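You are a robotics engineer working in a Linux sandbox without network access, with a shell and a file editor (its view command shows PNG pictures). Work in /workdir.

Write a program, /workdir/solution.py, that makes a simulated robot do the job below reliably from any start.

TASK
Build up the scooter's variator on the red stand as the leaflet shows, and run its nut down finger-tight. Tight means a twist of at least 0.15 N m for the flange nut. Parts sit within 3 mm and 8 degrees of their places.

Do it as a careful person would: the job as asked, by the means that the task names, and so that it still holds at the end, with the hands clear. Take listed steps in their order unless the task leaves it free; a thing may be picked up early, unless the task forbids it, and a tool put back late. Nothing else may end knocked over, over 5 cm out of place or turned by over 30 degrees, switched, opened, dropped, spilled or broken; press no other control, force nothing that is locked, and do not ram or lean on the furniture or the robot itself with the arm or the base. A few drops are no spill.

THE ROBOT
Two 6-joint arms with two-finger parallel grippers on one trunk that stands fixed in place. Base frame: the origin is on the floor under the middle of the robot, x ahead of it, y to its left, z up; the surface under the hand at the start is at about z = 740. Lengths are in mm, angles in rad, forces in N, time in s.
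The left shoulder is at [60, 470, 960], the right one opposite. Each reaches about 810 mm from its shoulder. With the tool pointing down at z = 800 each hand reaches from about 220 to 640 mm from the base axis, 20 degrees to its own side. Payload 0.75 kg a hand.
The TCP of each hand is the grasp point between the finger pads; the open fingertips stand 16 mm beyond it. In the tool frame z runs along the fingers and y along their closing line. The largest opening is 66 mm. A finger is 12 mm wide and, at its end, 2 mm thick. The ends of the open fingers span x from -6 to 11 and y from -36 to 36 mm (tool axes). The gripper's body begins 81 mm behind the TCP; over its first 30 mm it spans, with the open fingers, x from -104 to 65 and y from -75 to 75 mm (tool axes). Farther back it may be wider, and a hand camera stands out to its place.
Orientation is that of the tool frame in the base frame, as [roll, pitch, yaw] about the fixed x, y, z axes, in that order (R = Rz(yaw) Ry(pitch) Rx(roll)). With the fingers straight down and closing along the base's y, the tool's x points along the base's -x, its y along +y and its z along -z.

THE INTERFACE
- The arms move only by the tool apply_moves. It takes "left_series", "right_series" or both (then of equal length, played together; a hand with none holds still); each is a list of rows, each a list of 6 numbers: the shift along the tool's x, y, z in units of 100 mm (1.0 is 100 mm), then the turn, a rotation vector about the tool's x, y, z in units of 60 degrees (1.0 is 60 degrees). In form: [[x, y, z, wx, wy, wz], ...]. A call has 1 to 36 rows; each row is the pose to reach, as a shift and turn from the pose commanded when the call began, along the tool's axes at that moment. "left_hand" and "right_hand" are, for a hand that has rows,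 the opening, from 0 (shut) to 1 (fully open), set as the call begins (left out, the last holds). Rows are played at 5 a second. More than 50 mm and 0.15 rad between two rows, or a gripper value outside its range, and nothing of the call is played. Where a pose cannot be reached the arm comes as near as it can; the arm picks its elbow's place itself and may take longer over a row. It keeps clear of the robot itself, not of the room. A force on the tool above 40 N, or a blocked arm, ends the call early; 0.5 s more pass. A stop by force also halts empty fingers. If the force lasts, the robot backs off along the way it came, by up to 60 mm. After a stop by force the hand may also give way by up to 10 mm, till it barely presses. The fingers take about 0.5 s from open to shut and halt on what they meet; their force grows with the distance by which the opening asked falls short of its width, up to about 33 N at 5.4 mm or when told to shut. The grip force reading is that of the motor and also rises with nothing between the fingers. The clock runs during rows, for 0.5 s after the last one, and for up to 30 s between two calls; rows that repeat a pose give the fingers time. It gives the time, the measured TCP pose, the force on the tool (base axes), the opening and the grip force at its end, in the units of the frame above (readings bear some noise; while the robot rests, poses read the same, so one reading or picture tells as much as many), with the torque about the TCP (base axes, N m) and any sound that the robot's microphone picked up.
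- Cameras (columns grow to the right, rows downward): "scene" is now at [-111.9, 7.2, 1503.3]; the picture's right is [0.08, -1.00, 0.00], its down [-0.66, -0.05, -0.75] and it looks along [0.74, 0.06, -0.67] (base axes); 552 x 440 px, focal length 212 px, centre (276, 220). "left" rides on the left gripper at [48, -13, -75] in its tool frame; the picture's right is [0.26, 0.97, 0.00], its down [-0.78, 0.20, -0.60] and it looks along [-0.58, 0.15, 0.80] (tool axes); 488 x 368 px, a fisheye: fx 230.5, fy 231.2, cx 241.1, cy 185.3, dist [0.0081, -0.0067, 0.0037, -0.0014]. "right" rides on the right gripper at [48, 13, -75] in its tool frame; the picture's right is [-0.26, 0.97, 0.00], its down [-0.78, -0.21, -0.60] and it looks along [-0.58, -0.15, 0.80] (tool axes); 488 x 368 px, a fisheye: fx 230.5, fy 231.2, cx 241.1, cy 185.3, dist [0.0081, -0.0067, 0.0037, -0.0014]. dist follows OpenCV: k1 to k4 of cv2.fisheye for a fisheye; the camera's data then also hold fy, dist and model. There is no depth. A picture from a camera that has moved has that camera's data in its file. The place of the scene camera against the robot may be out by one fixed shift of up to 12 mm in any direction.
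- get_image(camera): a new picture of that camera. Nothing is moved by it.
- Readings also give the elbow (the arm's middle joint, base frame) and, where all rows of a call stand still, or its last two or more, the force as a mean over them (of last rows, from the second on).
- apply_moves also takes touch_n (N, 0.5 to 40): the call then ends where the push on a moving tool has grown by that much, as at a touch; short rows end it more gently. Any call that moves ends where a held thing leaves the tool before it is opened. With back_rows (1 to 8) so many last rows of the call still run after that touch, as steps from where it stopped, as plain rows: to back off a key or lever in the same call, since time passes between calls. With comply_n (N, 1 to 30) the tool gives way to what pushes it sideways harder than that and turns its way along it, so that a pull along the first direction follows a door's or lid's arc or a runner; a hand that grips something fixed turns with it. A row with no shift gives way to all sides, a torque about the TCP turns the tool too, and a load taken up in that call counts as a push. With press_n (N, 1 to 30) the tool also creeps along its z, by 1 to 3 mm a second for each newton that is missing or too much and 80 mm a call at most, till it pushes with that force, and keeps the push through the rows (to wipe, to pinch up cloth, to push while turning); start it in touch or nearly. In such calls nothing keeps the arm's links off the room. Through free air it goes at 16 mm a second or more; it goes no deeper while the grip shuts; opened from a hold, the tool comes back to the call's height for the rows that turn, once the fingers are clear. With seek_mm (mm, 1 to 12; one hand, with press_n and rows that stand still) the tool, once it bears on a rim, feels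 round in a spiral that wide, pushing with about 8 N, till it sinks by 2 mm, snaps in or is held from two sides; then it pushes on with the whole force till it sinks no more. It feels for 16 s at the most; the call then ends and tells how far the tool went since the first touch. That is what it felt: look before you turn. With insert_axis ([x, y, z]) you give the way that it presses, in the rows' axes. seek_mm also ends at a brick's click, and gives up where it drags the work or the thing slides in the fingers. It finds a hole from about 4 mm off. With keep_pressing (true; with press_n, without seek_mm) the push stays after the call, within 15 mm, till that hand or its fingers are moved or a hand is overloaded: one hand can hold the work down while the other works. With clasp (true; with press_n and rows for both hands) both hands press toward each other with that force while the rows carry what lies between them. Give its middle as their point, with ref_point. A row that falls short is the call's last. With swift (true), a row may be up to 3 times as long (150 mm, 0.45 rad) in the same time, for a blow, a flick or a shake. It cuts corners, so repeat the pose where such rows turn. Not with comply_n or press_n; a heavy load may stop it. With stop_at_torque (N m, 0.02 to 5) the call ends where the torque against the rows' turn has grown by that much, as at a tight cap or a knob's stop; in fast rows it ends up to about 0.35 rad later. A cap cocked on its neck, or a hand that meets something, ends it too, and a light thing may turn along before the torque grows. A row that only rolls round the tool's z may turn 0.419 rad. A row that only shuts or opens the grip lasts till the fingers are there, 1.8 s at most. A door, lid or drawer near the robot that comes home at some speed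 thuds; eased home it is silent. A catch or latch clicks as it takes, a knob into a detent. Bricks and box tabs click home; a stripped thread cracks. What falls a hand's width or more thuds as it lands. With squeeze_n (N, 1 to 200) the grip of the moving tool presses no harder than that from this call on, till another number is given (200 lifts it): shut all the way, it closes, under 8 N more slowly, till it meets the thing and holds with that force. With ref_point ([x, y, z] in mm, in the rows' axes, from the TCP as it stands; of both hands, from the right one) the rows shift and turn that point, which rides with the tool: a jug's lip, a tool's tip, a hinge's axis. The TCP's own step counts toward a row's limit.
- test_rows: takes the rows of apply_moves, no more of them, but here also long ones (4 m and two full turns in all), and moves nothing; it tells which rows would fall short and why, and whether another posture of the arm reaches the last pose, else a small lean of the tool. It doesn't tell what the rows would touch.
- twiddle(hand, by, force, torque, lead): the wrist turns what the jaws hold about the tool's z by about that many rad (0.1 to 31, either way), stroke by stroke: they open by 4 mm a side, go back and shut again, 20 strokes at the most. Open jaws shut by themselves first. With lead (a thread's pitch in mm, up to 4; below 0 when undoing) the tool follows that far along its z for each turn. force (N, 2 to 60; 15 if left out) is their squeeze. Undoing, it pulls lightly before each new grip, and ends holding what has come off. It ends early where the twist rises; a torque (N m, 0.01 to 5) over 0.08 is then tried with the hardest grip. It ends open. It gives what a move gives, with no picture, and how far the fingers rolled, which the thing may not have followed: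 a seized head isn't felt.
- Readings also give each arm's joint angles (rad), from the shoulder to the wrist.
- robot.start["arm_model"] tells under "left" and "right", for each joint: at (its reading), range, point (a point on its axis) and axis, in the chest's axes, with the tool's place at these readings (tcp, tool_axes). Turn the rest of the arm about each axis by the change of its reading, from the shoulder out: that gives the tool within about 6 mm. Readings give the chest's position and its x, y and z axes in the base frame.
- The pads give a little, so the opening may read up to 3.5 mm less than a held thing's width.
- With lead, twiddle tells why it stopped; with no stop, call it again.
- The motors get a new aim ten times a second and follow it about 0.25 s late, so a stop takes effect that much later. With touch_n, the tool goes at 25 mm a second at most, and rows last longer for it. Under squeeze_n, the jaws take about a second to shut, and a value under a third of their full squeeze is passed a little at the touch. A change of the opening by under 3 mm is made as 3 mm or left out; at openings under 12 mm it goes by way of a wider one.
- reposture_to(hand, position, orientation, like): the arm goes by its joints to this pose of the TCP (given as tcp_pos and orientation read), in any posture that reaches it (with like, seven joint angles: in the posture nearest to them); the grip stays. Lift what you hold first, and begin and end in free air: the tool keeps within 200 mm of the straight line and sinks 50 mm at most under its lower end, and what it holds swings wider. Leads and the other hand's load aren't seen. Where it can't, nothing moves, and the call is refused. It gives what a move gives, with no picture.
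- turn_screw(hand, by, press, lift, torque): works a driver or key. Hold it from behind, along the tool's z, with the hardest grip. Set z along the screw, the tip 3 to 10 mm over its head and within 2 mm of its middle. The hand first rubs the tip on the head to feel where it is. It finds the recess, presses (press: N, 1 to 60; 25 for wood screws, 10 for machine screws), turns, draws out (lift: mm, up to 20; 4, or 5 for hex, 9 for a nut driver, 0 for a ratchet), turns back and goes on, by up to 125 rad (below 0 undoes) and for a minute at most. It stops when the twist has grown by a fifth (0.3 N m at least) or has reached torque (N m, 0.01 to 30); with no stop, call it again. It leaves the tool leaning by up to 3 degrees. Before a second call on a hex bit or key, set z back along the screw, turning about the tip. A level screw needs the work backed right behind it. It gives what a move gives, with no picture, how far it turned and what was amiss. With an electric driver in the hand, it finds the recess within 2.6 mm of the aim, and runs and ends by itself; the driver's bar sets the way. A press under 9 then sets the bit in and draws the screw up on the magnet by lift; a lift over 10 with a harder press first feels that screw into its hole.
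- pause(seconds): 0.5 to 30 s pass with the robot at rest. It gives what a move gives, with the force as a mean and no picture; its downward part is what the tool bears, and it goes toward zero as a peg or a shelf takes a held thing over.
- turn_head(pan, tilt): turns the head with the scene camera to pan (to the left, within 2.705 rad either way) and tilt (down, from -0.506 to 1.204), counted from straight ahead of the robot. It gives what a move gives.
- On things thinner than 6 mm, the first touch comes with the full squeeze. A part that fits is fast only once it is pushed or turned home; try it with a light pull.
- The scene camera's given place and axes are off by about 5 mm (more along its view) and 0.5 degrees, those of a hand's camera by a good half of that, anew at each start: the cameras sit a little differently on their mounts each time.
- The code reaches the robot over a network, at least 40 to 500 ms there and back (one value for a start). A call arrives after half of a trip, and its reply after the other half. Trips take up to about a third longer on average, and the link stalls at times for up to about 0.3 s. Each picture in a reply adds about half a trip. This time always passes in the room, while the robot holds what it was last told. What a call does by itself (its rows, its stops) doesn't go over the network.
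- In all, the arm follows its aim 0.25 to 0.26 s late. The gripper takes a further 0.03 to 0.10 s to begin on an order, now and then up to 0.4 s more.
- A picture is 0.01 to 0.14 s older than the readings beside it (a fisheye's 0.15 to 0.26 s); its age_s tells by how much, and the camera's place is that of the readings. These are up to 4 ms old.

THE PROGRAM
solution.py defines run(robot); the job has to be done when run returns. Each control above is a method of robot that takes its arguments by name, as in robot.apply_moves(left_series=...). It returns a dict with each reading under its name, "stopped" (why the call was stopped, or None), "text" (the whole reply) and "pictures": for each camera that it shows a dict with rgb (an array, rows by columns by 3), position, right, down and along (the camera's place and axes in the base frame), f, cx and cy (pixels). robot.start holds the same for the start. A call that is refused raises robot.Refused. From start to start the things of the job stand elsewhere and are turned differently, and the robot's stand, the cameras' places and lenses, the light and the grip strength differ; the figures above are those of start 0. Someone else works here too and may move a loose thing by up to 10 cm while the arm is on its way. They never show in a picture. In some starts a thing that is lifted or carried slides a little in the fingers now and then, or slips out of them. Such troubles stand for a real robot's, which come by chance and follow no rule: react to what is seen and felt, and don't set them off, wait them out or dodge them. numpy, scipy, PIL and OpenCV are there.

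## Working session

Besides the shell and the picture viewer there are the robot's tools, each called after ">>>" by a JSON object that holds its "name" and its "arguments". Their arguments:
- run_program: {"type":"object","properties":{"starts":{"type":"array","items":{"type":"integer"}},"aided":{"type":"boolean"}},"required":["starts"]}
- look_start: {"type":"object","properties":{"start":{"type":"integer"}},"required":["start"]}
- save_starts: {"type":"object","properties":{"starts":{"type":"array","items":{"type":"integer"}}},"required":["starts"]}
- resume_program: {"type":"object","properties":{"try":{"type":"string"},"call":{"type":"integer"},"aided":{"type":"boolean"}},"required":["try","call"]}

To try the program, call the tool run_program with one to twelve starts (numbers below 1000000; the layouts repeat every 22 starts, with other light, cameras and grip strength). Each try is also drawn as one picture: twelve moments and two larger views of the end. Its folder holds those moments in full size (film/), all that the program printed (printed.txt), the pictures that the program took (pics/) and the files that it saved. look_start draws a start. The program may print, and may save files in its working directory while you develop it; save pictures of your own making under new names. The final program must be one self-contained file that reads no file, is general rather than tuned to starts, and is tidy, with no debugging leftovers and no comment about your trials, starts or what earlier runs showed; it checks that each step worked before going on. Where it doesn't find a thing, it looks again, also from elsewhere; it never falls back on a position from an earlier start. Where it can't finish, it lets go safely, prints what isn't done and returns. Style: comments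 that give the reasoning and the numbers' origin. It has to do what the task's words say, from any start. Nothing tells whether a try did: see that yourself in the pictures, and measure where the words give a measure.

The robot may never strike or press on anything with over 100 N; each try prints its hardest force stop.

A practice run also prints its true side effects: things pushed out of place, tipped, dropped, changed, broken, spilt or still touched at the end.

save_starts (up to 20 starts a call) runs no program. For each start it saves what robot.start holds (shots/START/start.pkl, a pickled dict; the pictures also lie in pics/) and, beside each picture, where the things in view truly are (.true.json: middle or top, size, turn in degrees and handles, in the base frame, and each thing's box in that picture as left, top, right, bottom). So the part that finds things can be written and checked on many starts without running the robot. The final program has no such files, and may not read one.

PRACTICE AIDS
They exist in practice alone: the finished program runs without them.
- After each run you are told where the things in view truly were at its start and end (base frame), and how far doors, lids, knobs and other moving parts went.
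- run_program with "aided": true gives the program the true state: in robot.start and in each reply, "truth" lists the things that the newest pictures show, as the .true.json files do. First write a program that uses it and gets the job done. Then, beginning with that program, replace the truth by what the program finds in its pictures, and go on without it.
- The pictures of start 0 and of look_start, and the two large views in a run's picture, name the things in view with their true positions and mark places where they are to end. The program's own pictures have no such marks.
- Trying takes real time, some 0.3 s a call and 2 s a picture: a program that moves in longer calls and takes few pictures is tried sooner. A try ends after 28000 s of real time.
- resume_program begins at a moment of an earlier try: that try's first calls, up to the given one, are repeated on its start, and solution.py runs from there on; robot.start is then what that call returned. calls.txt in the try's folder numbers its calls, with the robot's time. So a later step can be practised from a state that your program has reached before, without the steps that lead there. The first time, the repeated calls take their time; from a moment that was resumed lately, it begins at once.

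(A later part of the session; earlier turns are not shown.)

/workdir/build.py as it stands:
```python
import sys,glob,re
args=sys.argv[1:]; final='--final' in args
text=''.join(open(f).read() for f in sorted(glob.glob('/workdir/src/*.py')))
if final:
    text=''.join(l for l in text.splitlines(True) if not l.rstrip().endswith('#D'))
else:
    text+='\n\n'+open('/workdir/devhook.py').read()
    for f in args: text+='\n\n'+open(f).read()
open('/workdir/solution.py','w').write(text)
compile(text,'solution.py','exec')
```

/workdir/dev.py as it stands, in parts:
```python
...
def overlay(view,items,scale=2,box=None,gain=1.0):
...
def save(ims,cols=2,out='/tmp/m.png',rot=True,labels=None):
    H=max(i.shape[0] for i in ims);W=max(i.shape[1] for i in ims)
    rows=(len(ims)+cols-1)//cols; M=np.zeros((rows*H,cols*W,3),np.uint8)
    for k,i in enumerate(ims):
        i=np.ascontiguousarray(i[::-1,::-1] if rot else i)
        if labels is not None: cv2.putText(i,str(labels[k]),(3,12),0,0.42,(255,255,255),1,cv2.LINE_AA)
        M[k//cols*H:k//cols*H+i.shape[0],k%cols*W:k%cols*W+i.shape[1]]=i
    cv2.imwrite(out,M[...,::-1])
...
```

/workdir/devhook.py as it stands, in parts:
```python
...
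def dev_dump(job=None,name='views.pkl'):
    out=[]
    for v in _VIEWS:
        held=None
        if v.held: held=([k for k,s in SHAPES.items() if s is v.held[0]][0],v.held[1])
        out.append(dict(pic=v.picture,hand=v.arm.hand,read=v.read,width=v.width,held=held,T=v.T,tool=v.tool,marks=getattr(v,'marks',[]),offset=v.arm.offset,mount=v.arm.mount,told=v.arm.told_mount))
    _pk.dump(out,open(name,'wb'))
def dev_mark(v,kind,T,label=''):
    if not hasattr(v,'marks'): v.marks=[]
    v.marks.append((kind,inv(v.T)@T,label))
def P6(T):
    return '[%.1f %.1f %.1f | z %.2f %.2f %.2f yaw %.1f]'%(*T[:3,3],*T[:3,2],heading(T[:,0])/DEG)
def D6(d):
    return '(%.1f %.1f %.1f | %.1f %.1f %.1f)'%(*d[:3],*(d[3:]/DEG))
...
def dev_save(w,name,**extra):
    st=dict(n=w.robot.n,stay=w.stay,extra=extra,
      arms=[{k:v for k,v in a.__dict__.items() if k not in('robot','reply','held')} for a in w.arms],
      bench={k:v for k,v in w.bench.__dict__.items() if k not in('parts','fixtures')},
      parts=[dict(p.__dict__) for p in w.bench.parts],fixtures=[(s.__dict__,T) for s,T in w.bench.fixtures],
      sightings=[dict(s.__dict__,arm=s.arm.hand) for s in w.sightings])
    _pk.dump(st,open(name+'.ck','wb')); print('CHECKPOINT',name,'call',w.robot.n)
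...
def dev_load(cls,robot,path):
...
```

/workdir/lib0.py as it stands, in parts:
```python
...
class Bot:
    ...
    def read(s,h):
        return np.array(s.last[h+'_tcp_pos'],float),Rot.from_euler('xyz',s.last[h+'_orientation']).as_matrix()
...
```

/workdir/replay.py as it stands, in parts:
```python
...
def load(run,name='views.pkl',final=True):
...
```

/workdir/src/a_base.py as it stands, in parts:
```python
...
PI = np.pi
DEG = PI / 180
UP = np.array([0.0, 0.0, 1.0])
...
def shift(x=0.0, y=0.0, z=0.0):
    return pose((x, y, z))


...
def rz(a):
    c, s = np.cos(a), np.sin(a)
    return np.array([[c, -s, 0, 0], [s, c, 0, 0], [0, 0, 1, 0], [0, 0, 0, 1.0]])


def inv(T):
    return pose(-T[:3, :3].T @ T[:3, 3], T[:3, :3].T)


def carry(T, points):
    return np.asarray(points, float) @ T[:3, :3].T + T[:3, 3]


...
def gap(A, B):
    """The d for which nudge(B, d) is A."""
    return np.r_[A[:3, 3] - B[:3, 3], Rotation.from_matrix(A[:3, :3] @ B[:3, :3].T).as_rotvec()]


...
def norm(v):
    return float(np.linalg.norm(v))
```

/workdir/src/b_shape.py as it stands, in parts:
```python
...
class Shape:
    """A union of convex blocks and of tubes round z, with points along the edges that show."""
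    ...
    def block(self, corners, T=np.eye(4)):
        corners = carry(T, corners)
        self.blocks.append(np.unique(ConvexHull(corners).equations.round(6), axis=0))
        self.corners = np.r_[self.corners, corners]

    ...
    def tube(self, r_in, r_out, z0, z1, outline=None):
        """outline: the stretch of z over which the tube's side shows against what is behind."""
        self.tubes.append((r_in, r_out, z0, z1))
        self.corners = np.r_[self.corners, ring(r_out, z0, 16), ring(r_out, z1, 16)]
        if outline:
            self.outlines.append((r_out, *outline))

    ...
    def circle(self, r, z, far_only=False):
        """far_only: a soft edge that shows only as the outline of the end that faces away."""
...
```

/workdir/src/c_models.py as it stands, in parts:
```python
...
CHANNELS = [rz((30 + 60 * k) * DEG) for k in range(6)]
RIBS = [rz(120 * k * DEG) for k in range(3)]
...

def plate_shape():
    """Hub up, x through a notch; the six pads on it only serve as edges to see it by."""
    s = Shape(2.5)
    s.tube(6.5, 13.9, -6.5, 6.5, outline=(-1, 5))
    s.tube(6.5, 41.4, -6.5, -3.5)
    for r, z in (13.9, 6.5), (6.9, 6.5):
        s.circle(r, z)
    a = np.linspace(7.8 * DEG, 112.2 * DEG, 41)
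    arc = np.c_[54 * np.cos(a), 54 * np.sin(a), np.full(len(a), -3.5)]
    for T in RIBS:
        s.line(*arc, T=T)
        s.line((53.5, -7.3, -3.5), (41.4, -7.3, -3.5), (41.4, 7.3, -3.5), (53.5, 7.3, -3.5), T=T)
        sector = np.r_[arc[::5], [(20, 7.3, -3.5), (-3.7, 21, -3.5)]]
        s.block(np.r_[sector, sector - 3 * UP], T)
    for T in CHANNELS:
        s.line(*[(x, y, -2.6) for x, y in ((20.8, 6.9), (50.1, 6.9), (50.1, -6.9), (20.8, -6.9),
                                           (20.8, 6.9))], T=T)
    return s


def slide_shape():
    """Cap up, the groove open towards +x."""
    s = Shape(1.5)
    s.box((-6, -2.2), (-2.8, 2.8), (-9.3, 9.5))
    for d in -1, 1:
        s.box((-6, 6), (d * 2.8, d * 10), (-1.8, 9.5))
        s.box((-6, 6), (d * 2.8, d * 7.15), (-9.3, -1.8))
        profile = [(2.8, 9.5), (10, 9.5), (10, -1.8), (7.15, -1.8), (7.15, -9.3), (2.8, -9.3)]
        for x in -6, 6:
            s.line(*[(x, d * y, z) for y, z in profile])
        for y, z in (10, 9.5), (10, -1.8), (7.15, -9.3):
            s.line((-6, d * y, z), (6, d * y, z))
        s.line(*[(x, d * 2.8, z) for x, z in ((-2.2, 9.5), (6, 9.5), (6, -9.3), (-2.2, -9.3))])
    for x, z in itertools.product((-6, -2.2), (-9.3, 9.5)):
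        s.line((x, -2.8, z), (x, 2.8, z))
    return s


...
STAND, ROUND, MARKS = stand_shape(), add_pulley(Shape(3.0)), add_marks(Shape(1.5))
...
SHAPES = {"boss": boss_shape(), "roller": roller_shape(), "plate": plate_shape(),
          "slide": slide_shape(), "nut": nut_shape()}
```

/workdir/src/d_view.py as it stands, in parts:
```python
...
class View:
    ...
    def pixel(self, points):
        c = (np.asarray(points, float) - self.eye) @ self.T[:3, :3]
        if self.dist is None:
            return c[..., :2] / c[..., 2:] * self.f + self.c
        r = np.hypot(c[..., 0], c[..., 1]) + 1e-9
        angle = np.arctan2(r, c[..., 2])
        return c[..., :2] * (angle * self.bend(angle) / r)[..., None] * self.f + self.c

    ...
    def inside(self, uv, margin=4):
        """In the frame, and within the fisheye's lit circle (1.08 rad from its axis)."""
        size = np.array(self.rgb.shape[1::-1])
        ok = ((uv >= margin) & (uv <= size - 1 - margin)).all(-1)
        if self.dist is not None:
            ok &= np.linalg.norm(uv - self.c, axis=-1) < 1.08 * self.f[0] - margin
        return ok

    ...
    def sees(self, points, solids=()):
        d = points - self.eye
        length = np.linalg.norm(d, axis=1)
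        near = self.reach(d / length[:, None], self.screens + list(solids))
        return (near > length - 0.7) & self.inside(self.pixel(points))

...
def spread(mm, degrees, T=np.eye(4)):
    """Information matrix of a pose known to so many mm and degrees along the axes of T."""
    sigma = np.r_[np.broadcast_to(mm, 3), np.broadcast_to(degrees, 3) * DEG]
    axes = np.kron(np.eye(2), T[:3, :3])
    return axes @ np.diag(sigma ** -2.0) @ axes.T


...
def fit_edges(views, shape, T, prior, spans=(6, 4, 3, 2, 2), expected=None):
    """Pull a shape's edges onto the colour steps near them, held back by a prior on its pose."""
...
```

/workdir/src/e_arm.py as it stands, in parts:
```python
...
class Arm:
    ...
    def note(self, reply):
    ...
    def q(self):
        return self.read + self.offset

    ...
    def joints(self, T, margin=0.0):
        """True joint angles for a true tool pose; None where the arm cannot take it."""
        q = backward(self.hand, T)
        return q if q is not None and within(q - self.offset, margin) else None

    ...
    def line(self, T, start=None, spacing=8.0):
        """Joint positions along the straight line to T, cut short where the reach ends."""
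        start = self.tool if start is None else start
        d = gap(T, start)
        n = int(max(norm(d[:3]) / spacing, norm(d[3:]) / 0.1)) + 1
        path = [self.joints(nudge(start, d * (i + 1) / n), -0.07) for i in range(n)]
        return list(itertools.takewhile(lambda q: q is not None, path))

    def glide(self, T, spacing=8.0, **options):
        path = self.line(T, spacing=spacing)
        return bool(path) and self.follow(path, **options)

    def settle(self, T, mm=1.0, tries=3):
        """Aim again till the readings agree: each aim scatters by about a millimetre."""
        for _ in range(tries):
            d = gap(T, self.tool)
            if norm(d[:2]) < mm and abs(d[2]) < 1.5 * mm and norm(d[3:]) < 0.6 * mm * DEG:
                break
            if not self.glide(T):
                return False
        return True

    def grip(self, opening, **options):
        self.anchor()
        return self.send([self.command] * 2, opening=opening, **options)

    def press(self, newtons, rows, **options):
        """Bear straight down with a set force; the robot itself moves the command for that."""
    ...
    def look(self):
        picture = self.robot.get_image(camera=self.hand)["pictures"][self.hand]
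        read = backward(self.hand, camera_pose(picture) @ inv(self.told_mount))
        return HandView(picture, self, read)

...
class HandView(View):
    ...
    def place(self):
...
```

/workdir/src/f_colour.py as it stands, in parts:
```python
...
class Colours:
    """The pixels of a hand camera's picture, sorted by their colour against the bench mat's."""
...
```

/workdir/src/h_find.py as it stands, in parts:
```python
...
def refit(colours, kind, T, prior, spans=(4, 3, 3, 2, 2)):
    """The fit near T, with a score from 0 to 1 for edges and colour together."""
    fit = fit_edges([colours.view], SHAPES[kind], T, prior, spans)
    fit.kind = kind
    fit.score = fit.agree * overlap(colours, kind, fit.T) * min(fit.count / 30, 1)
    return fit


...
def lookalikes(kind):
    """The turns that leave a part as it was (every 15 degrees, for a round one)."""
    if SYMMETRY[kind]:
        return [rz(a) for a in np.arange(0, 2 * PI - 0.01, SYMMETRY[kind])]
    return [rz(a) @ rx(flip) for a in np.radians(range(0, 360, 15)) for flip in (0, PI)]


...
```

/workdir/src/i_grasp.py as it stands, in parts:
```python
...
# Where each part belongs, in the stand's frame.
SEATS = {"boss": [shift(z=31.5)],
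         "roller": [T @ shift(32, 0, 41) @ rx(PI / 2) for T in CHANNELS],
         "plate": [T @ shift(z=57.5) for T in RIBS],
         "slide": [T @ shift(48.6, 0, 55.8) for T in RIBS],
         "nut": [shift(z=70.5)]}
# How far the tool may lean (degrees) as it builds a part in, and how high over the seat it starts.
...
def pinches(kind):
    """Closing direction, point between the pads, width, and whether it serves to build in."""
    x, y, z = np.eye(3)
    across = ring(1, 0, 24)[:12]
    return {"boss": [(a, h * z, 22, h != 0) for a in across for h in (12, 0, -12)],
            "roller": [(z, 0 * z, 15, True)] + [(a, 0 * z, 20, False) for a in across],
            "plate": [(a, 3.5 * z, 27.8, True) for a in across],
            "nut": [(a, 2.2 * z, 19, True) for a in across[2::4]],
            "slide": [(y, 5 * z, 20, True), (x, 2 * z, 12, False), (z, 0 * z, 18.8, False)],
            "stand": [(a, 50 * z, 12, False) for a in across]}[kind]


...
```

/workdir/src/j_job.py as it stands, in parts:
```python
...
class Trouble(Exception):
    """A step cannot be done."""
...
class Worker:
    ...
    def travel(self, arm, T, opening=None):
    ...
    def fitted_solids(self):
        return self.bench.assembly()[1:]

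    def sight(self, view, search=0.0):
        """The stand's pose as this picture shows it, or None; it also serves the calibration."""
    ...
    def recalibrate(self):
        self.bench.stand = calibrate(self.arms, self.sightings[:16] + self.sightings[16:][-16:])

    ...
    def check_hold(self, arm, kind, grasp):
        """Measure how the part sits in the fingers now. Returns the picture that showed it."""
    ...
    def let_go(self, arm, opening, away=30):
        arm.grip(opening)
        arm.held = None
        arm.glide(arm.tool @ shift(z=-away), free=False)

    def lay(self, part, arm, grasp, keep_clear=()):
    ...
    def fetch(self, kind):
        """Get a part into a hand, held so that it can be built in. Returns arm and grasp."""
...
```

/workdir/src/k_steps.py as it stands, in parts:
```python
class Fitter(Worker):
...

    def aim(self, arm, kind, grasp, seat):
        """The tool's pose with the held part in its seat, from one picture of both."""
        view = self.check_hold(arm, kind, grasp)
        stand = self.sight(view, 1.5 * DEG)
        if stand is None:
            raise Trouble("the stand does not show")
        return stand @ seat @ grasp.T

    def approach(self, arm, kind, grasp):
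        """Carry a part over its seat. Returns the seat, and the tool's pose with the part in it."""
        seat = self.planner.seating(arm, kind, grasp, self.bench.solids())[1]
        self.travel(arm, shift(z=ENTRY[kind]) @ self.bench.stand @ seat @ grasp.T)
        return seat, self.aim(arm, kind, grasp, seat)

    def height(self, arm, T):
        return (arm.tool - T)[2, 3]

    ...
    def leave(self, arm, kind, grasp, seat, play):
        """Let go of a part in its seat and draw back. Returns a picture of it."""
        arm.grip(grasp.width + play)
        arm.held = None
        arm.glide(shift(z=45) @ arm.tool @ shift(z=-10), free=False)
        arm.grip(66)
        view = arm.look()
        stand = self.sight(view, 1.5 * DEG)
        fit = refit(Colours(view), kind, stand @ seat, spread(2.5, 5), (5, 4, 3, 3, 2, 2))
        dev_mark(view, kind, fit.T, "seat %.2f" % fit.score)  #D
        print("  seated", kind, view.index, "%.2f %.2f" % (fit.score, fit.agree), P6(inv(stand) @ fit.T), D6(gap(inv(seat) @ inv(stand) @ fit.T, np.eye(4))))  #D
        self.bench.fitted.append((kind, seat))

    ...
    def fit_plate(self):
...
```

View /tmp/m.png

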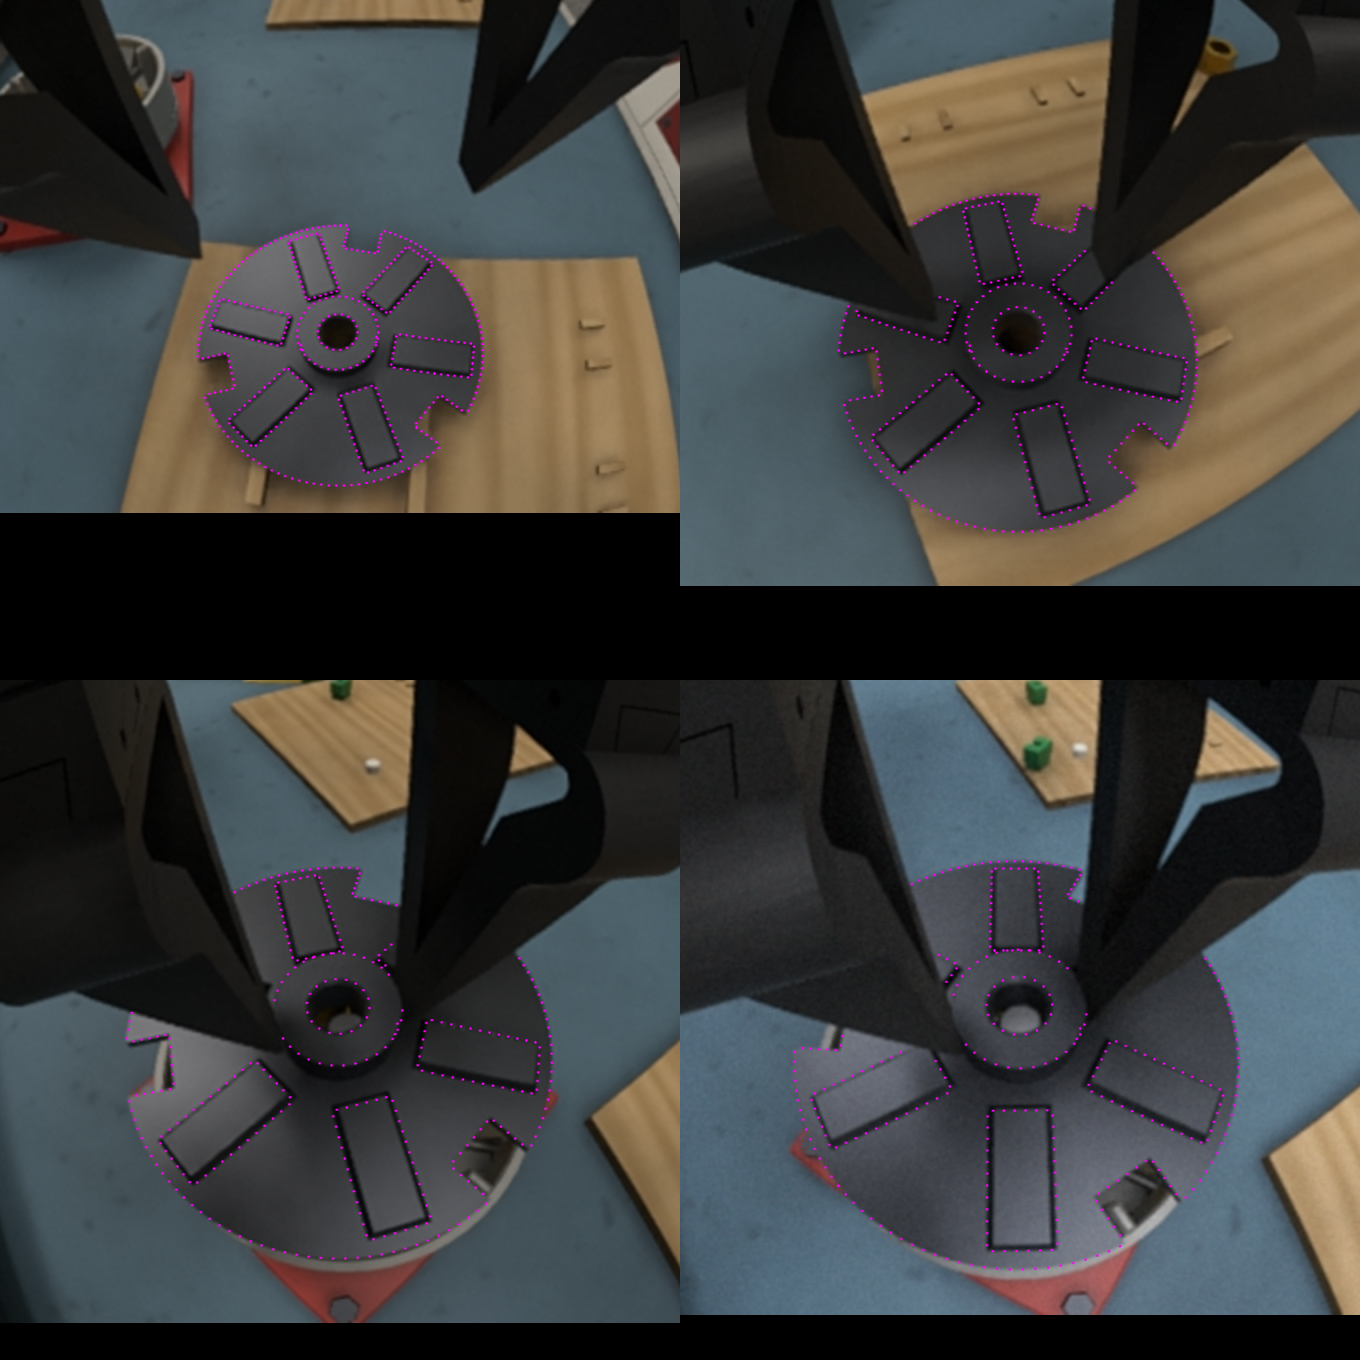

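```bash
cd /workdir && python3 - <<'EOF'
s=open('src/c_models.py').read()
old=s[s.index("def plate_shape():"):s.index("def slide_shape():")]
new='''def plate_shape():
    """Hub up, x through a notch; the six pads on it only serve as edges to see it by."""
    s = Shape(2.5)
    s.tube(7.2, 15, -6.5, 6.5, outline=(-1, 5))
    s.tube(7.2, 43.1, -6.5, -3.5)
    for r in 7.3, 15:
        s.circle(r, 6.5)
    a = np.linspace(7.8 * DEG, 112.2 * DEG, 41)
    arc = np.c_[56 * np.cos(a), 56 * np.sin(a), np.full(len(a), -3.5)]
    for T in RIBS:
        s.line(*arc, T=T)
        s.line((55.5, -7.6, -3.5), (43.1, -7.6, -3.5), (43.1, 7.6, -3.5), (55.5, 7.6, -3.5), T=T)
        sector = np.r_[arc[::5], [(20, 7.6, -3.5), (-3.4, 21.1, -3.5)]]
        s.block(np.r_[sector, sector - 3 * UP], T)
    for T in CHANNELS:
        s.line(*[(x, y, -2.9) for x, y in ((21.4, 7.1), (52, 7.1), (52, -7.1), (21.4, -7.1),
                                           (21.4, 7.1))], T=T)
    return s


'''
s=s.replace(old,new)
open('src/c_models.py','w').write(s)
s=open('src/i_grasp.py').read()
s=s.replace("shift(z=31.5)]","shift(z=33)]").replace("shift(32, 0, 41)","shift(34, 0, 41)").replace("shift(z=57.5)","shift(z=59)").replace("shift(48.6, 0, 55.8)","shift(50, 0, 57.3)").replace("shift(z=70.5)","shift(z=72)").replace("3.5 * z, 27.8","3.5 * z, 30")
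open('src/i_grasp.py','w').write(s)
EOF
cat > t26.py <<'EOF'
exec(open('/workdir/replay.py').read())
arms,V=load('014_start22'); ims=[];lab=[]
c=[]
for v in V:
    for k,T,_ in v.marks:
        if k=='stand':
            S=v.T@T
            for R in RIBS:
                p=carry(S@R,[52,0,50]); e=carry(inv(S@R),v.eye)
                if v.sees(carry(S@R,[[48,0,56],[48,3,45],[48,-3,45]]),[(ROUND,S)]).all() and norm(p-v.eye)<150 and v.inside(v.pixel(p),25): c.append((v.index,S@R,e,norm(p-v.eye)))
c.sort(key=lambda x:x[3]); 
for k,S,e,d in c[:6]:
    v=V[k]; v.held=None; v.place(); uv=v.pixel(carry(S,[52,0,47]))
    ims+=[overlay(v,[],6,(uv,30),1.2),overlay(v,[(MARKS,S)],6,(uv,30),1.2)]; lab+=[k,str(e.round())]
save(ims,cols=4,labels=lab)
EOF
python3 t26.py
```

```text
(no output)
```

View /tmp/m.png

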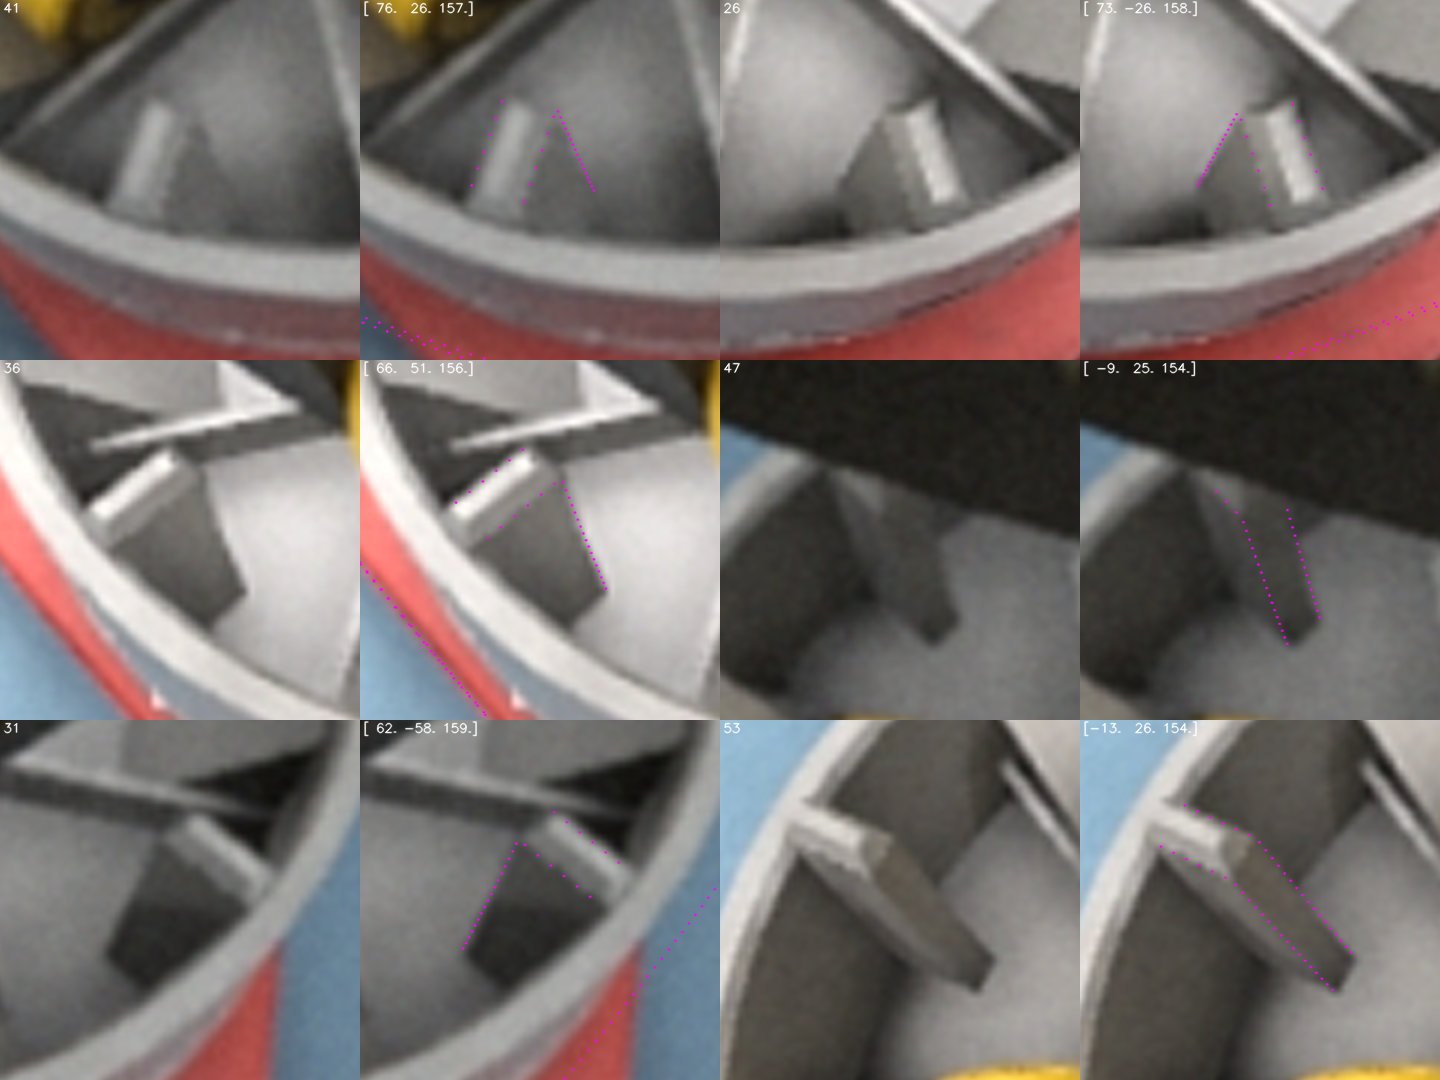

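```bash
cd /workdir && python3 - <<'EOF'
s=open('src/k_steps.py').read()
old=s[s.index("    def aim(self"):s.index("    def approach(")]
new='''    def stand_in(self, view):
        """The stand's pose for a hand close over it; the calibration fills in what is hidden."""
        stand = self.sight(view, 1.5 * DEG) if view.held is None or view.held[0] is not SHAPES["plate"] else None
        if stand is None:
            view = copy.copy(view)
            view.screens = view.screens + self.fitted_solids()
            fit = fit_edges([view], STAND, self.bench.stand, spread((1.3, 1.3, 0.8), 0.25), (4, 3, 2, 2))
            print("  stand, partly", "%.2f" % fit.agree, fit.count, D6(gap(fit.T, self.bench.stand)))  #D
            if fit.agree < 0.5 and fit.count > 40:
                raise Trouble("the stand does not show")
            stand = fit.T
        return stand

    def aim(self, arm, kind, grasp, seat):
        """The tool's pose with the held part in its seat, from one picture of both."""
        self.view = self.check_hold(arm, kind, grasp)
        self.seen = self.stand_in(self.view)
        return self.seen @ seat @ grasp.T

'''
s=s.replace(old,new)
s=s.replace('''        arm.glide(shift(z=45) @ arm.tool @ shift(z=-10), free=False)
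        arm.grip(66)
''','''        arm.withdraw(shift(z=45) @ arm.tool @ shift(z=-10))
        arm.grip(66)
''')
s=s.replace('''        stand = self.sight(view, 1.5 * DEG)
        fit = refit(Colours(view), kind''','''        stand = self.stand_in(view)
        fit = refit(Colours(view), kind''')
s+='''
    def plate_in(self, view, stand):
        """The plate's pose on the stand, in the stand's frame."""
        seat = next(T for kind, T in self.bench.fitted if kind == "plate")
        view = copy.copy(view)
        view.screens = view.screens + [(ROUND, stand)] + [
            (SHAPES[kind], stand @ T) for kind, T in self.bench.fitted if kind in ("slide", "nut")]
        fit = fit_edges([view], SHAPES["plate"], stand @ seat, spread((1.2, 1.2, 0.5), (0.4, 0.4, 2)), (4, 3, 2, 2))
        print("  plate", "%.2f" % fit.agree, fit.count, P6(inv(stand) @ fit.T))  #D
        return inv(stand) @ fit.T

    def fit_slide(self):
        arm, grasp = self.fetch("slide")
        seat, T = self.approach(arm, "slide", grasp)
        for _ in range(4):
            plate = self.plate_in(self.view, self.seen)
            notch = min((carry(inv(seat) @ plate @ rib, (50, 0, 0)) for rib in RIBS), key=norm)
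            print("  notch", notch)  #D
            T = self.seen @ seat @ shift(notch[0] / 2, 0.7 * notch[1]) @ grasp.T
            arm.settle(shift(z=13) @ T, 0.5, 5)
            print("  over", D6(gap(inv(self.seen @ seat) @ arm.tool, inv(self.seen @ seat) @ T)))  #D
            arm.glide(shift(z=-1) @ T, spacing=2, free=False)
            print("  down", D6(gap(inv(self.seen @ seat) @ arm.tool, inv(self.seen @ seat) @ T)), arm.reply[arm.hand + "_wrist_force"])  #D
            self.aim(arm, "slide", grasp, seat)
            arm.press(10, 10)
            T = self.aim(arm, "slide", grasp, seat)
            print("  pressed", D6(gap(inv(self.seen @ seat) @ arm.tool, inv(self.seen @ seat) @ T)))  #D
            if self.height(arm, T) < 3:
                break
            arm.glide(shift(z=18) @ T)
            self.aim(arm, "slide", grasp, seat)
        self.leave(arm, "slide", grasp, seat, 8)
'''
open('src/k_steps.py','w').write(s)
s=open('src/e_arm.py').read()
s=s.replace('''    def settle(self''','''    def withdraw(self, T):
        """Draw back to T; a part that is left behind may stop the move, so it is taken up again."""
        return any(self.glide(T, free=False) for _ in range(3))

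    def settle(self''')
open('src/e_arm.py','w').write(s)
s=open('src/j_job.py').read()
s=s.replace("        arm.glide(arm.tool @ shift(z=-away), free=False)\n","        arm.withdraw(arm.tool @ shift(z=-away))\n")
open('src/j_job.py','w').write(s)
EOF
cat > exp/e6.py <<'EOF'
def run(robot):
    import traceback
    w=dev_load(Fitter,robot,'/workdir/runs/014_start22/roller5.ck')
    try:
        w.fit_plate(); dev_save(w,'plate')
        for k in range(3): w.fit_slide(); dev_save(w,'slide%d'%k)
    except Exception: traceback.print_exc()
    dev_dump()
EOF
python3 build.py exp/e6.py
```

```text
(no output)
```

>>> {"name": "resume_program", "arguments": {"try": "014_start22", "call": 211}}

```text
start 22: the program ran to its end; ended at 583 s after 109 calls; force stops 0; side effects: none; picture: runs/015_start22/film.png
truly, at the start (base frame, mm): variator pulley middle [459.0, 47.0, 781.0], turned 33.0 degrees; steel boss middle [611.0, 372.0, 768.0], turned 84.0 degrees; ramp plate middle [465.0, -132.0, 761.0], turned 72.0 degrees; roller weight middle [667.0, 304.0, 750.0], turned -38.0 degrees; roller weight middle [647.0, -162.0, 759.0], turned -118.0 degrees; roller weight middle [572.0, 357.0, 759.0], turned 140.0 degrees; roller weight middle [485.0, -241.0, 759.0], turned 159.0 degrees; roller weight middle [547.0, 168.0, 759.0], turned -88.0 degrees; roller weight middle [563.0, -128.0, 759.0], turned 19.0 degrees; slide piece middle [439.0, 194.0, 758.0], turned 127.0 degrees; slide piece middle [546.0, 206.0, 758.0], turned -161.0 degrees; slide piece middle [481.0, 294.0, 758.0], turned 1.0 degrees; flange nut middle [412.0, -284.0, 746.0], turned 170.0 degrees; parts board middle [540.0, -185.0, 748.0], turned -90.0 degrees; parts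 board middle [540.0, 265.0, 748.0], turned -90.0 degrees; leaflet middle [778.0, 73.0, 873.0], turned -90.0 degrees
truly, at the end (base frame, mm): variator pulley middle [344.0, -12.0, 781.0], turned 40.0 degrees; ramp plate middle [344.0, -12.0, 799.0], turned 159.0 degrees; slide piece middle [297.0, 6.0, 797.0], turned 159.0 degrees; slide piece middle [352.0, -62.0, 797.0], turned -82.0 degrees; slide piece middle [382.0, 19.0, 797.0], turned 39.0 degrees; flange nut middle [412.0, -284.0, 746.0], turned 170.0 degrees; parts board middle [540.0, -185.0, 748.0], turned -90.0 degrees; parts board middle [540.0, 265.0, 748.0], turned -90.0 degrees; leaflet middle [778.0, 73.0, 873.0], turned -90.0 degrees
02 -0.00 1.00 yaw 0.9]'), ('slide', '0.45', '[479.5 298.6 759.6 | z 0.02 -1.00 0.03 yaw 1.1]'), ('slide', '0.43', '[479.7 298.4 759.2 | z -0.01 1.00 -0.03 yaw 0.4]')]
plan slide cost 3 ('left', 20, 'lean 1', 32, True)
  pre-grasp 17 0.89 (-0.2 0.1 0.2 | 0.6 0.2 0.8)
  at grasp (-0.3 0.4 -0.0 | -0.2 -0.1 -0.3)
  hold 18 w 19.1 0.87 0.97 85 (-0.2 0.4 0.3 | -0.2 0.4 -0.1)
  hold 19 w 19.1 0.84 0.90 98 (0.7 -0.3 -1.5 | -0.2 -0.8 -0.4)
  stand in 19 left 0.94 162 (-1.9 -0.8 0.9 | 0.1 -0.0 -0.0)
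  plate 0.90 258 [-0.2 -0.5 59.8 | z 0.00 -0.01 1.00 yaw 118.9]
  notch [-0.2 -1.5  2.4]
  over (0.1 1.7 11.8 | 0.4 -0.2 -0.1)
  down (0.3 0.2 -1.8 | 0.2 -0.1 0.1) [-0.4, -0.5, 6.3]
  hold 20 w 19.1 0.62 0.72 99 (-0.1 0.0 -0.1 | -0.0 -0.7 0.1)
  stand in 20 left 0.71 140 (-1.0 -1.6 -0.6 | -0.3 -0.2 0.3)
   press 10 (-0.4 -0.3 -2.2 | -0.2 0.1 0.1) [-3.7, 6.1, 13.8] {} 
  hold 21 w 19.1 0.61 0.71 99 (0.2 -0.1 -0.3 | -0.2 0.1 0.1)
  stand in 21 left 0.87 140 (-1.7 -1.1 0.9 | 0.1 0.1 -0.1)
  pressed (-0.7 -0.4 -3.3 | 0.3 -0.7 0.1)
  stand in 22 left 0.82 223 (-1.4 -0.5 0.9 | 0.2 -0.2 -0.1)
  seated slide 22 0.78 0.89 [50.1 0.6 57.3 | z -0.05 -0.01 1.00 yaw 1.6] (0.1 0.6 0.0 | 0.6 -3.0 1.6)
CHECKPOINT slide1 call 293
  examine 23 [('slide', '0.77', '[545.7 210.3 757.0 | z -0.00 -0.01 1.00 yaw -161.4]'), ('slide', '0.59', '[545.7 210.4 757.0 | z -0.00 -0.01 1.00 yaw 18.7]'), ('slide', '0.47', '[545.8 209.5 758.9 | z -0.36 0.93 -0.01 yaw 21.3]')]
plan slide cost 20 ('left', 20, 'lean 10', 32, True)
  pre-grasp 24 0.89 (-0.3 -1.7 0.3 | -1.0 0.7 -0.1)
  at grasp (-0.3 -0.3 1.1 | 0.0 -0.2 -0.0)
  hold 25 w 19.1 0.89 0.97 79 (-1.4 0.5 0.4 | -0.2 0.0 -0.3)
  hold 26 w 19.1 0.85 0.91 82 (0.4 -0.1 -0.7 | 0.1 0.1 -0.1)
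  stand in 26 left 0.93 152 (0.3 -0.2 0.8 | 0.0 -0.1 -1.6)
  plate 0.64 254 [-0.4 0.1 59.8 | z 0.00 0.01 1.00 yaw 121.5]
  notch [0.1 0.9 3. ]
  over (-3.4 -0.6 11.2 | -0.1 0.6 0.0)
  down (1.8 0.5 1.5 | -0.2 -0.4 -0.2) [-4.8, 8.7, 3.5]
  hold 27 w 19.1 0.69 0.78 86 (0.4 -0.1 -0.7 | 0.4 0.5 0.1)
  stand in 27 left 0.94 136 (0.0 -0.1 0.9 | 0.0 -0.2 -0.0)
   press 10 (0.2 -0.2 -2.4 | -0.1 -0.1 -0.0) [-3.8, 7.8, 12.8] {} 
  hold 28 w 19.1 0.67 0.74 86 (-0.1 0.0 0.1 | -0.0 0.0 0.1)
  stand in 28 left 0.94 134 (0.3 -0.7 0.8 | -0.1 -0.2 -1.1)
  pressed (1.3 1.0 -0.5 | -0.5 0.1 -1.0)
  stand in 29 left 0.82 202 (0.9 -0.8 1.9 | -0.3 -0.5 0.2)
  seated slide 29 0.66 0.79 [-26.1 -44.1 56.9 | z 0.06 -0.02 1.00 yaw -122.7] (1.2 -0.5 -0.4 | -3.5 -1.1 -2.8)
CHECKPOINT slide2 call 320
```

```bash
cd /workdir && grep -v "examine\|pre-grasp\|at grasp" runs/015_start22/printed.txt | cut -c1-170 | head -70
```

```text
plan plate cost 5 ('right', 30, 'lean 10', 42, True)
  hold 3 w 29.0 0.77 0.78 318 (-0.1 -0.1 0.0 | 0.1 -0.5 0.3)
  hold 4 w 29.0 0.83 0.85 317 (0.0 -0.0 -0.0 | -0.1 -0.2 0.0)
  stand, partly 0.84 50 (-1.3 -1.3 0.0 | -0.1 -0.0 -0.0)
  over stud (-0.2 -1.4 33.2 | -0.2 0.1 0.1)
  on stud (1.8 1.1 22.3 | 0.1 -0.2 0.2) top 30.5 [3.6, 5.6, 2.5]
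  down (1.7 1.2 9.7 | 0.2 -0.2 0.2) [4.1, 4.6, 2.8]
  hold 5 w 29.0 0.76 0.80 316 (-0.0 -0.0 -0.0 | 0.0 -0.6 0.2)
  stand, partly 0.80 118 (-1.3 -1.4 -0.6 | 0.0 0.0 -0.0)
  down (2.0 1.1 1.6 | 0.3 -0.2 -0.1) [3.2, 2.3, 2.2]
  hold 6 w 29.0 0.67 0.71 316 (-0.0 -0.0 0.1 | 0.3 0.0 0.2)
  stand, partly 0.61 236 (-0.6 -0.9 -1.0 | 0.1 0.3 0.0)
  down (0.8 0.9 1.0 | 0.2 -0.4 0.2) [-9.6, -15.8, 0.9]
  stand in 7 right 0.53 662 (-1.3 -1.4 -0.9 | -0.4 0.1 -0.1)
  stand, partly 0.53 664 (-1.2 -1.2 -1.0 | -0.2 0.1 -0.0)
  seated plate 7 0.80 0.90 [-0.7 -0.2 60.0 | z 0.00 0.00 1.00 yaw 120.3] (0.2 0.7 1.0 | 0.3 0.1 0.3)
CHECKPOINT plate call 240
plan slide cost 2 ('left', 20, 'lean 1', 32, True)
  hold 11 w 19.1 0.88 0.95 105 (0.1 0.1 -0.7 | -0.1 -1.3 -1.0)
  hold 12 w 19.1 0.77 0.85 95 (-0.4 0.1 0.9 | 0.9 2.2 -0.0)
  stand in 12 left 0.84 345 (-1.2 -0.3 1.2 | -0.0 0.2 -0.1)
  plate 0.74 166 [-0.8 0.1 59.8 | z -0.01 0.00 1.00 yaw 120.4]
  notch [0.5 0.9 2.1]
  over (0.0 0.1 12.7 | 0.2 0.1 0.1)
  down (0.0 -1.4 -1.0 | 0.2 -0.1 -0.4) [2.4, -4.4, 8.9]
  hold 13 w 19.1 0.55 0.66 95 (-0.2 -0.0 0.4 | 0.3 -0.1 0.1)
  stand in 13 left 0.75 301 (-1.2 -0.6 1.5 | -0.2 0.1 -0.2)
   press 10 (0.1 -0.2 -0.1 | -0.1 -0.1 -0.3) [0.6, -1.2, 11.5] {} 
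  hold 14 w 19.1 0.56 0.66 95 (0.3 0.0 -0.3 | -0.6 0.7 -0.2)
  stand in 14 left 0.73 302 (-1.1 -0.4 1.3 | -0.2 0.1 -0.2)
  pressed (-0.1 -0.4 -1.2 | -0.1 -0.8 -0.5)
  stand in 15 left 0.79 460 (-0.6 0.0 1.0 | 0.1 0.2 0.2)
  seated slide 15 0.66 0.78 [-24.4 43.5 55.7 | z 0.03 0.03 1.00 yaw 119.5] (-0.1 -0.6 -1.6 | 2.3 0.8 -0.6)
CHECKPOINT slide0 call 267
plan slide cost 3 ('left', 20, 'lean 1', 32, True)
  hold 18 w 19.1 0.87 0.97 85 (-0.2 0.4 0.3 | -0.2 0.4 -0.1)
  hold 19 w 19.1 0.84 0.90 98 (0.7 -0.3 -1.5 | -0.2 -0.8 -0.4)
  stand in 19 left 0.94 162 (-1.9 -0.8 0.9 | 0.1 -0.0 -0.0)
  plate 0.90 258 [-0.2 -0.5 59.8 | z 0.00 -0.01 1.00 yaw 118.9]
  notch [-0.2 -1.5  2.4]
  over (0.1 1.7 11.8 | 0.4 -0.2 -0.1)
  down (0.3 0.2 -1.8 | 0.2 -0.1 0.1) [-0.4, -0.5, 6.3]
  hold 20 w 19.1 0.62 0.72 99 (-0.1 0.0 -0.1 | -0.0 -0.7 0.1)
  stand in 20 left 0.71 140 (-1.0 -1.6 -0.6 | -0.3 -0.2 0.3)
   press 10 (-0.4 -0.3 -2.2 | -0.2 0.1 0.1) [-3.7, 6.1, 13.8] {} 
  hold 21 w 19.1 0.61 0.71 99 (0.2 -0.1 -0.3 | -0.2 0.1 0.1)
  stand in 21 left 0.87 140 (-1.7 -1.1 0.9 | 0.1 0.1 -0.1)
  pressed (-0.7 -0.4 -3.3 | 0.3 -0.7 0.1)
  stand in 22 left 0.82 223 (-1.4 -0.5 0.9 | 0.2 -0.2 -0.1)
  seated slide 22 0.78 0.89 [50.1 0.6 57.3 | z -0.05 -0.01 1.00 yaw 1.6] (0.1 0.6 0.0 | 0.6 -3.0 1.6)
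CHECKPOINT slide1 call 293
plan slide cost 20 ('left', 20, 'lean 10', 32, True)
  hold 25 w 19.1 0.89 0.97 79 (-1.4 0.5 0.4 | -0.2 0.0 -0.3)
  hold 26 w 19.1 0.85 0.91 82 (0.4 -0.1 -0.7 | 0.1 0.1 -0.1)
  stand in 26 left 0.93 152 (0.3 -0.2 0.8 | 0.0 -0.1 -1.6)
  plate 0.64 254 [-0.4 0.1 59.8 | z 0.00 0.01 1.00 yaw 121.5]
  notch [0.1 0.9 3. ]
  over (-3.4 -0.6 11.2 | -0.1 0.6 0.0)
  down (1.8 0.5 1.5 | -0.2 -0.4 -0.2) [-4.8, 8.7, 3.5]
  hold 27 w 19.1 0.69 0.78 86 (0.4 -0.1 -0.7 | 0.4 0.5 0.1)
  stand in 27 left 0.94 136 (0.0 -0.1 0.9 | 0.0 -0.2 -0.0)
   press 10 (0.2 -0.2 -2.4 | -0.1 -0.1 -0.0) [-3.8, 7.8, 12.8] {} 
  hold 28 w 19.1 0.67 0.74 86 (-0.1 0.0 0.1 | -0.0 0.0 0.1)
  stand in 28 left 0.94 134 (0.3 -0.7 0.8 | -0.1 -0.2 -1.1)
  pressed (1.3 1.0 -0.5 | -0.5 0.1 -1.0)
  stand in 29 left 0.82 202 (0.9 -0.8 1.9 | -0.3 -0.5 0.2)
  seated slide 29 0.66 0.79 [-26.1 -44.1 56.9 | z 0.06 -0.02 1.00 yaw -122.7] (1.2 -0.5 -0.4 | -3.5 -1.1 -2.8)
CHECKPOINT slide2 call 320
```

```bash
cd /workdir && cat > exp/e7.py <<'EOF'
def brief(r,hand):
    keep=[l for l in r['text'].split('\n') if not any(l.startswith(x) for x in ('left_','right_','chest','head','t:'))]
    return ' | '.join(keep)[:400]+' F %s M %s'%(r[hand+'_wrist_force'],r[hand+'_torque'])
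def run(robot):
    import traceback
    w=dev_load(Fitter,robot,'/workdir/runs/015_start22/slide2.ck'); robot=w.robot
    try:
        w.recalibrate()
        arm,grasp=w.fetch('nut')
        opts=[(arm.joints(w.bench.stand@SEATS['nut'][0]@s@grasp.T),s) for s in lookalikes('nut')]
        seat=SEATS['nut'][0]@min([o for o in opts if o[0] is not None],key=lambda o:abs(o[0][5]+2.2))[1]
        w.travel(arm,shift(z=26)@w.bench.stand@seat@grasp.T)
        T=w.aim(arm,'nut',grasp,seat)
        print('nut in tool',P6(inv(grasp.T)))
        arm.settle(shift(z=21)@T,0.6,4); print('over',D6(gap(arm.tool,T)))
        dev_save(w,'over',grasp=grasp.__dict__,hand=arm.hand,seat=seat,T=T)
        arm.glide(shift(z=12)@T,spacing=2,free=False); print('down',D6(gap(arm.tool,T)),brief(arm.reply,arm.hand))
        arm.press(5,8); print('pressed',D6(gap(arm.tool,T)))
        T=w.aim(arm,'nut',grasp,seat); print('seen',D6(gap(arm.tool,T)),arm.q)
        for k in range(3):
            rows=[[0,0,0,0,0,0.15*(i+1)/(PI/3)] for i in range(10)]
            arm.note(robot.apply_moves(**{arm.hand+'_series':rows},press_n=5,stop_at_torque=0.2))
            print('turn',D6(gap(arm.tool,T)),'q5 %.2f'%arm.q[5],brief(arm.reply,arm.hand))
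        arm.command_known=False
        w.check_hold(arm,'nut',grasp); arm.held=None
        for k in range(4):
            t=arm.reply['t']
            arm.note(robot.twiddle(hand=arm.hand,by=12,force=15,torque=0.25,lead=1.25))
            print('twiddle %.0fs'%(arm.reply['t']-t),D6(gap(arm.tool,T)),'q5 %.2f w %.1f'%(arm.q[5],arm.width),brief(arm.reply,arm.hand))
            v=arm.look(); S=w.stand_in(v); c=Colours(v)
            f=max((refit(c,'nut',S@shift(z=z)@rz(a*DEG),spread((0.7,0.7,3),(1,1,10))) for z in range(72,92,3) for a in (0,20,40)),key=lambda f:f.score)
            dev_mark(v,'nut',f.T); print('   nut %.2f'%f.score,P6(inv(S)@f.T))
    except Exception: traceback.print_exc()
    dev_dump()
EOF
python3 build.py exp/e7.py
```

```text
(no output)
```

>>> {"name": "resume_program", "arguments": {"try": "015_start22", "call": 320}}

```text
start 22: the program ran to its end; ended at 908 s after 85 calls; force stops 0; side effects: var plate is still touched; picture: runs/016_start22/film.png
truly, at the start (base frame, mm): variator pulley middle [459.0, 47.0, 781.0], turned 33.0 degrees; steel boss middle [611.0, 372.0, 768.0], turned 84.0 degrees; ramp plate middle [465.0, -132.0, 761.0], turned 72.0 degrees; roller weight middle [667.0, 304.0, 750.0], turned -38.0 degrees; roller weight middle [647.0, -162.0, 759.0], turned -118.0 degrees; roller weight middle [572.0, 357.0, 759.0], turned 140.0 degrees; roller weight middle [485.0, -241.0, 759.0], turned 159.0 degrees; roller weight middle [547.0, 168.0, 759.0], turned -88.0 degrees; roller weight middle [563.0, -128.0, 759.0], turned 19.0 degrees; slide piece middle [439.0, 194.0, 758.0], turned 127.0 degrees; slide piece middle [546.0, 206.0, 758.0], turned -161.0 degrees; slide piece middle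 [481.0, 294.0, 758.0], turned 1.0 degrees; flange nut middle [412.0, -284.0, 746.0], turned 170.0 degrees; parts board middle [540.0, -185.0, 748.0], turned -90.0 degrees; parts board middle [540.0, 265.0, 748.0], turned -90.0 degrees; leaflet middle [778.0, 73.0, 873.0], turned -90.0 degrees
truly, at the end (base frame, mm): variator pulley middle [344.0, -12.0, 781.0], turned 39.0 degrees; ramp plate middle [344.0, -12.0, 800.0], turned 160.0 degrees; slide piece middle [298.0, 5.0, 798.0], turned 159.0 degrees; slide piece middle [353.0, -61.0, 798.0], turned -80.0 degrees; slide piece middle [382.0, 20.0, 797.0], turned 40.0 degrees; flange nut middle [344.0, -12.0, 819.0], turned -44.0 degrees; parts board middle [540.0, -185.0, 748.0], turned -90.0 degrees; duster middle [509.0, 507.0, 759.0], its own corners [[434.0, 565.0, 769.0], [487.0, 512.0, 741.0], [467.0, 449.0, 741.0], [581.0, 580.0, 741.0]], 28% lying open; parts board middle [540.0, 265.0, 748.0], turned -90.0 degrees; leaflet middle [778.0, 73.0, 873.0], turned -90.0 degrees
ol [0.9 0.1 13.1 | z -0.01 -0.01 -1.00 yaw 118.6]
over (-0.1 -1.0 19.0 | -0.3 0.2 -0.0)
CHECKPOINT over call 390
down (0.9 -0.2 17.7 | 0.2 -0.3 -0.1) right joints allow a turn about the tool's z of: [4.712, -1.222] F [4.0, 5.4, 14.8] M [-0.23, 0.25, -0.03]
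   press 5 (-0.1 0.2 0.1 | -0.0 0.0 0.0) [0.5, -1.1, 8.6] {} 
pressed (0.8 -0.0 17.8 | 0.2 -0.3 -0.1)
  hold 28 w 17.9 0.45 0.62 115 (-0.4 -0.1 -0.2 | 0.7 -3.0 0.6)
  stand in 28 right 0.88 239 (0.4 -3.3 -0.0 | -0.3 -0.2 -0.0)
seen (0.7 -0.3 17.9 | 2.0 2.2 -0.6) [ 1.   0.8  1.1 -0.   1.2 -1.7]
turn (1.3 2.1 13.7 | 4.7 1.4 -85.8) q5 -0.26 right joints allow a turn about the tool's z of: [3.316, -2.793] F [1.1, 1.5, 4.8] M [0.06, 0.0, 0.05]
turn (1.6 2.6 8.6 | 5.8 0.4 -171.9) q5 1.24 right joints allow a turn about the tool's z of: [1.745, -4.189] F [-1.2, -1.5, 7.3] M [-0.38, 0.07, 0.04]
turn (2.2 2.8 7.6 | -1.5 1.1 101.8) q5 2.75 right joints allow a turn about the tool's z of: [0.349, -5.76] F [4.3, 5.5, 11.9] M [-0.18, 0.27, 0.04]
  hold 29 w 17.9 0.38 0.62 110 (-0.7 -0.1 -0.6 | 0.7 -0.4 -0.0)
twiddle 104s (2.8 4.8 -9.7 | -0.9 3.6 105.1) q5 2.68 w 65.9 fingers rolled: 2.548 | strokes: 5 F [-4.8, -6.9, 4.0] M [0.13, -0.06, -0.03]
  stand in 30 right 0.84 243 (3.3 -1.3 0.2 | 0.1 -0.3 -0.1)
   nut 0.57 [-0.4 -0.2 79.1 | z 0.00 -0.01 1.00 yaw 35.7]
right arm stopped: the arm has no room for the strokes
twiddle 27s (4.6 4.9 -3.9 | 0.8 4.5 80.8) q5 3.09 w 29.2 fingers rolled: 0.052 | strokes: 3 | stopped: the arm has no room for the strokes F [2.6, 7.9, 1.9] M [-0.23, 0.09, 0.01]
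  stand in 31 right 0.90 273 (2.9 -2.1 -0.1 | 0.1 -0.3 -0.1)
   nut 0.66 [0.8 0.1 80.3 | z 0.02 -0.00 1.00 yaw 36.7]
right arm stopped: the arm has no room for the strokes
twiddle 26s (5.0 5.1 -4.5 | 1.1 4.4 80.6) q5 3.09 w 29.2 fingers rolled: 0.052 | strokes: 3 | stopped: the arm has no room for the strokes F [4.3, 11.2, 3.3] M [-0.28, 0.07, -0.02]
  stand in 32 right 0.89 276 (3.0 -1.8 -0.3 | 0.2 -0.2 -0.2)
   nut 0.60 [0.8 0.1 80.2 | z 0.02 -0.01 1.00 yaw 36.8]
right arm stopped: the force on the tool changed by as much as was asked; the commanded pose is now the measured one
twiddle 32s (6.9 6.4 -11.1 | 1.1 4.7 80.6) q5 3.08 w 66.0 stopped: the force on the tool changed by as much as was asked; the commanded pose is now the measured one | fingers rolled: 0.0 | strokes: 0 F [-2.7, -5.4, 0.7] M [0.28, -0.17, -0.01]
  stand in 33 right 0.88 280 (2.9 -2.1 -0.1 | 0.1 -0.3 -0.1)
   nut 0.66 [0.8 0.1 80.1 | z 0.02 0.00 1.00 yaw 36.5]
```

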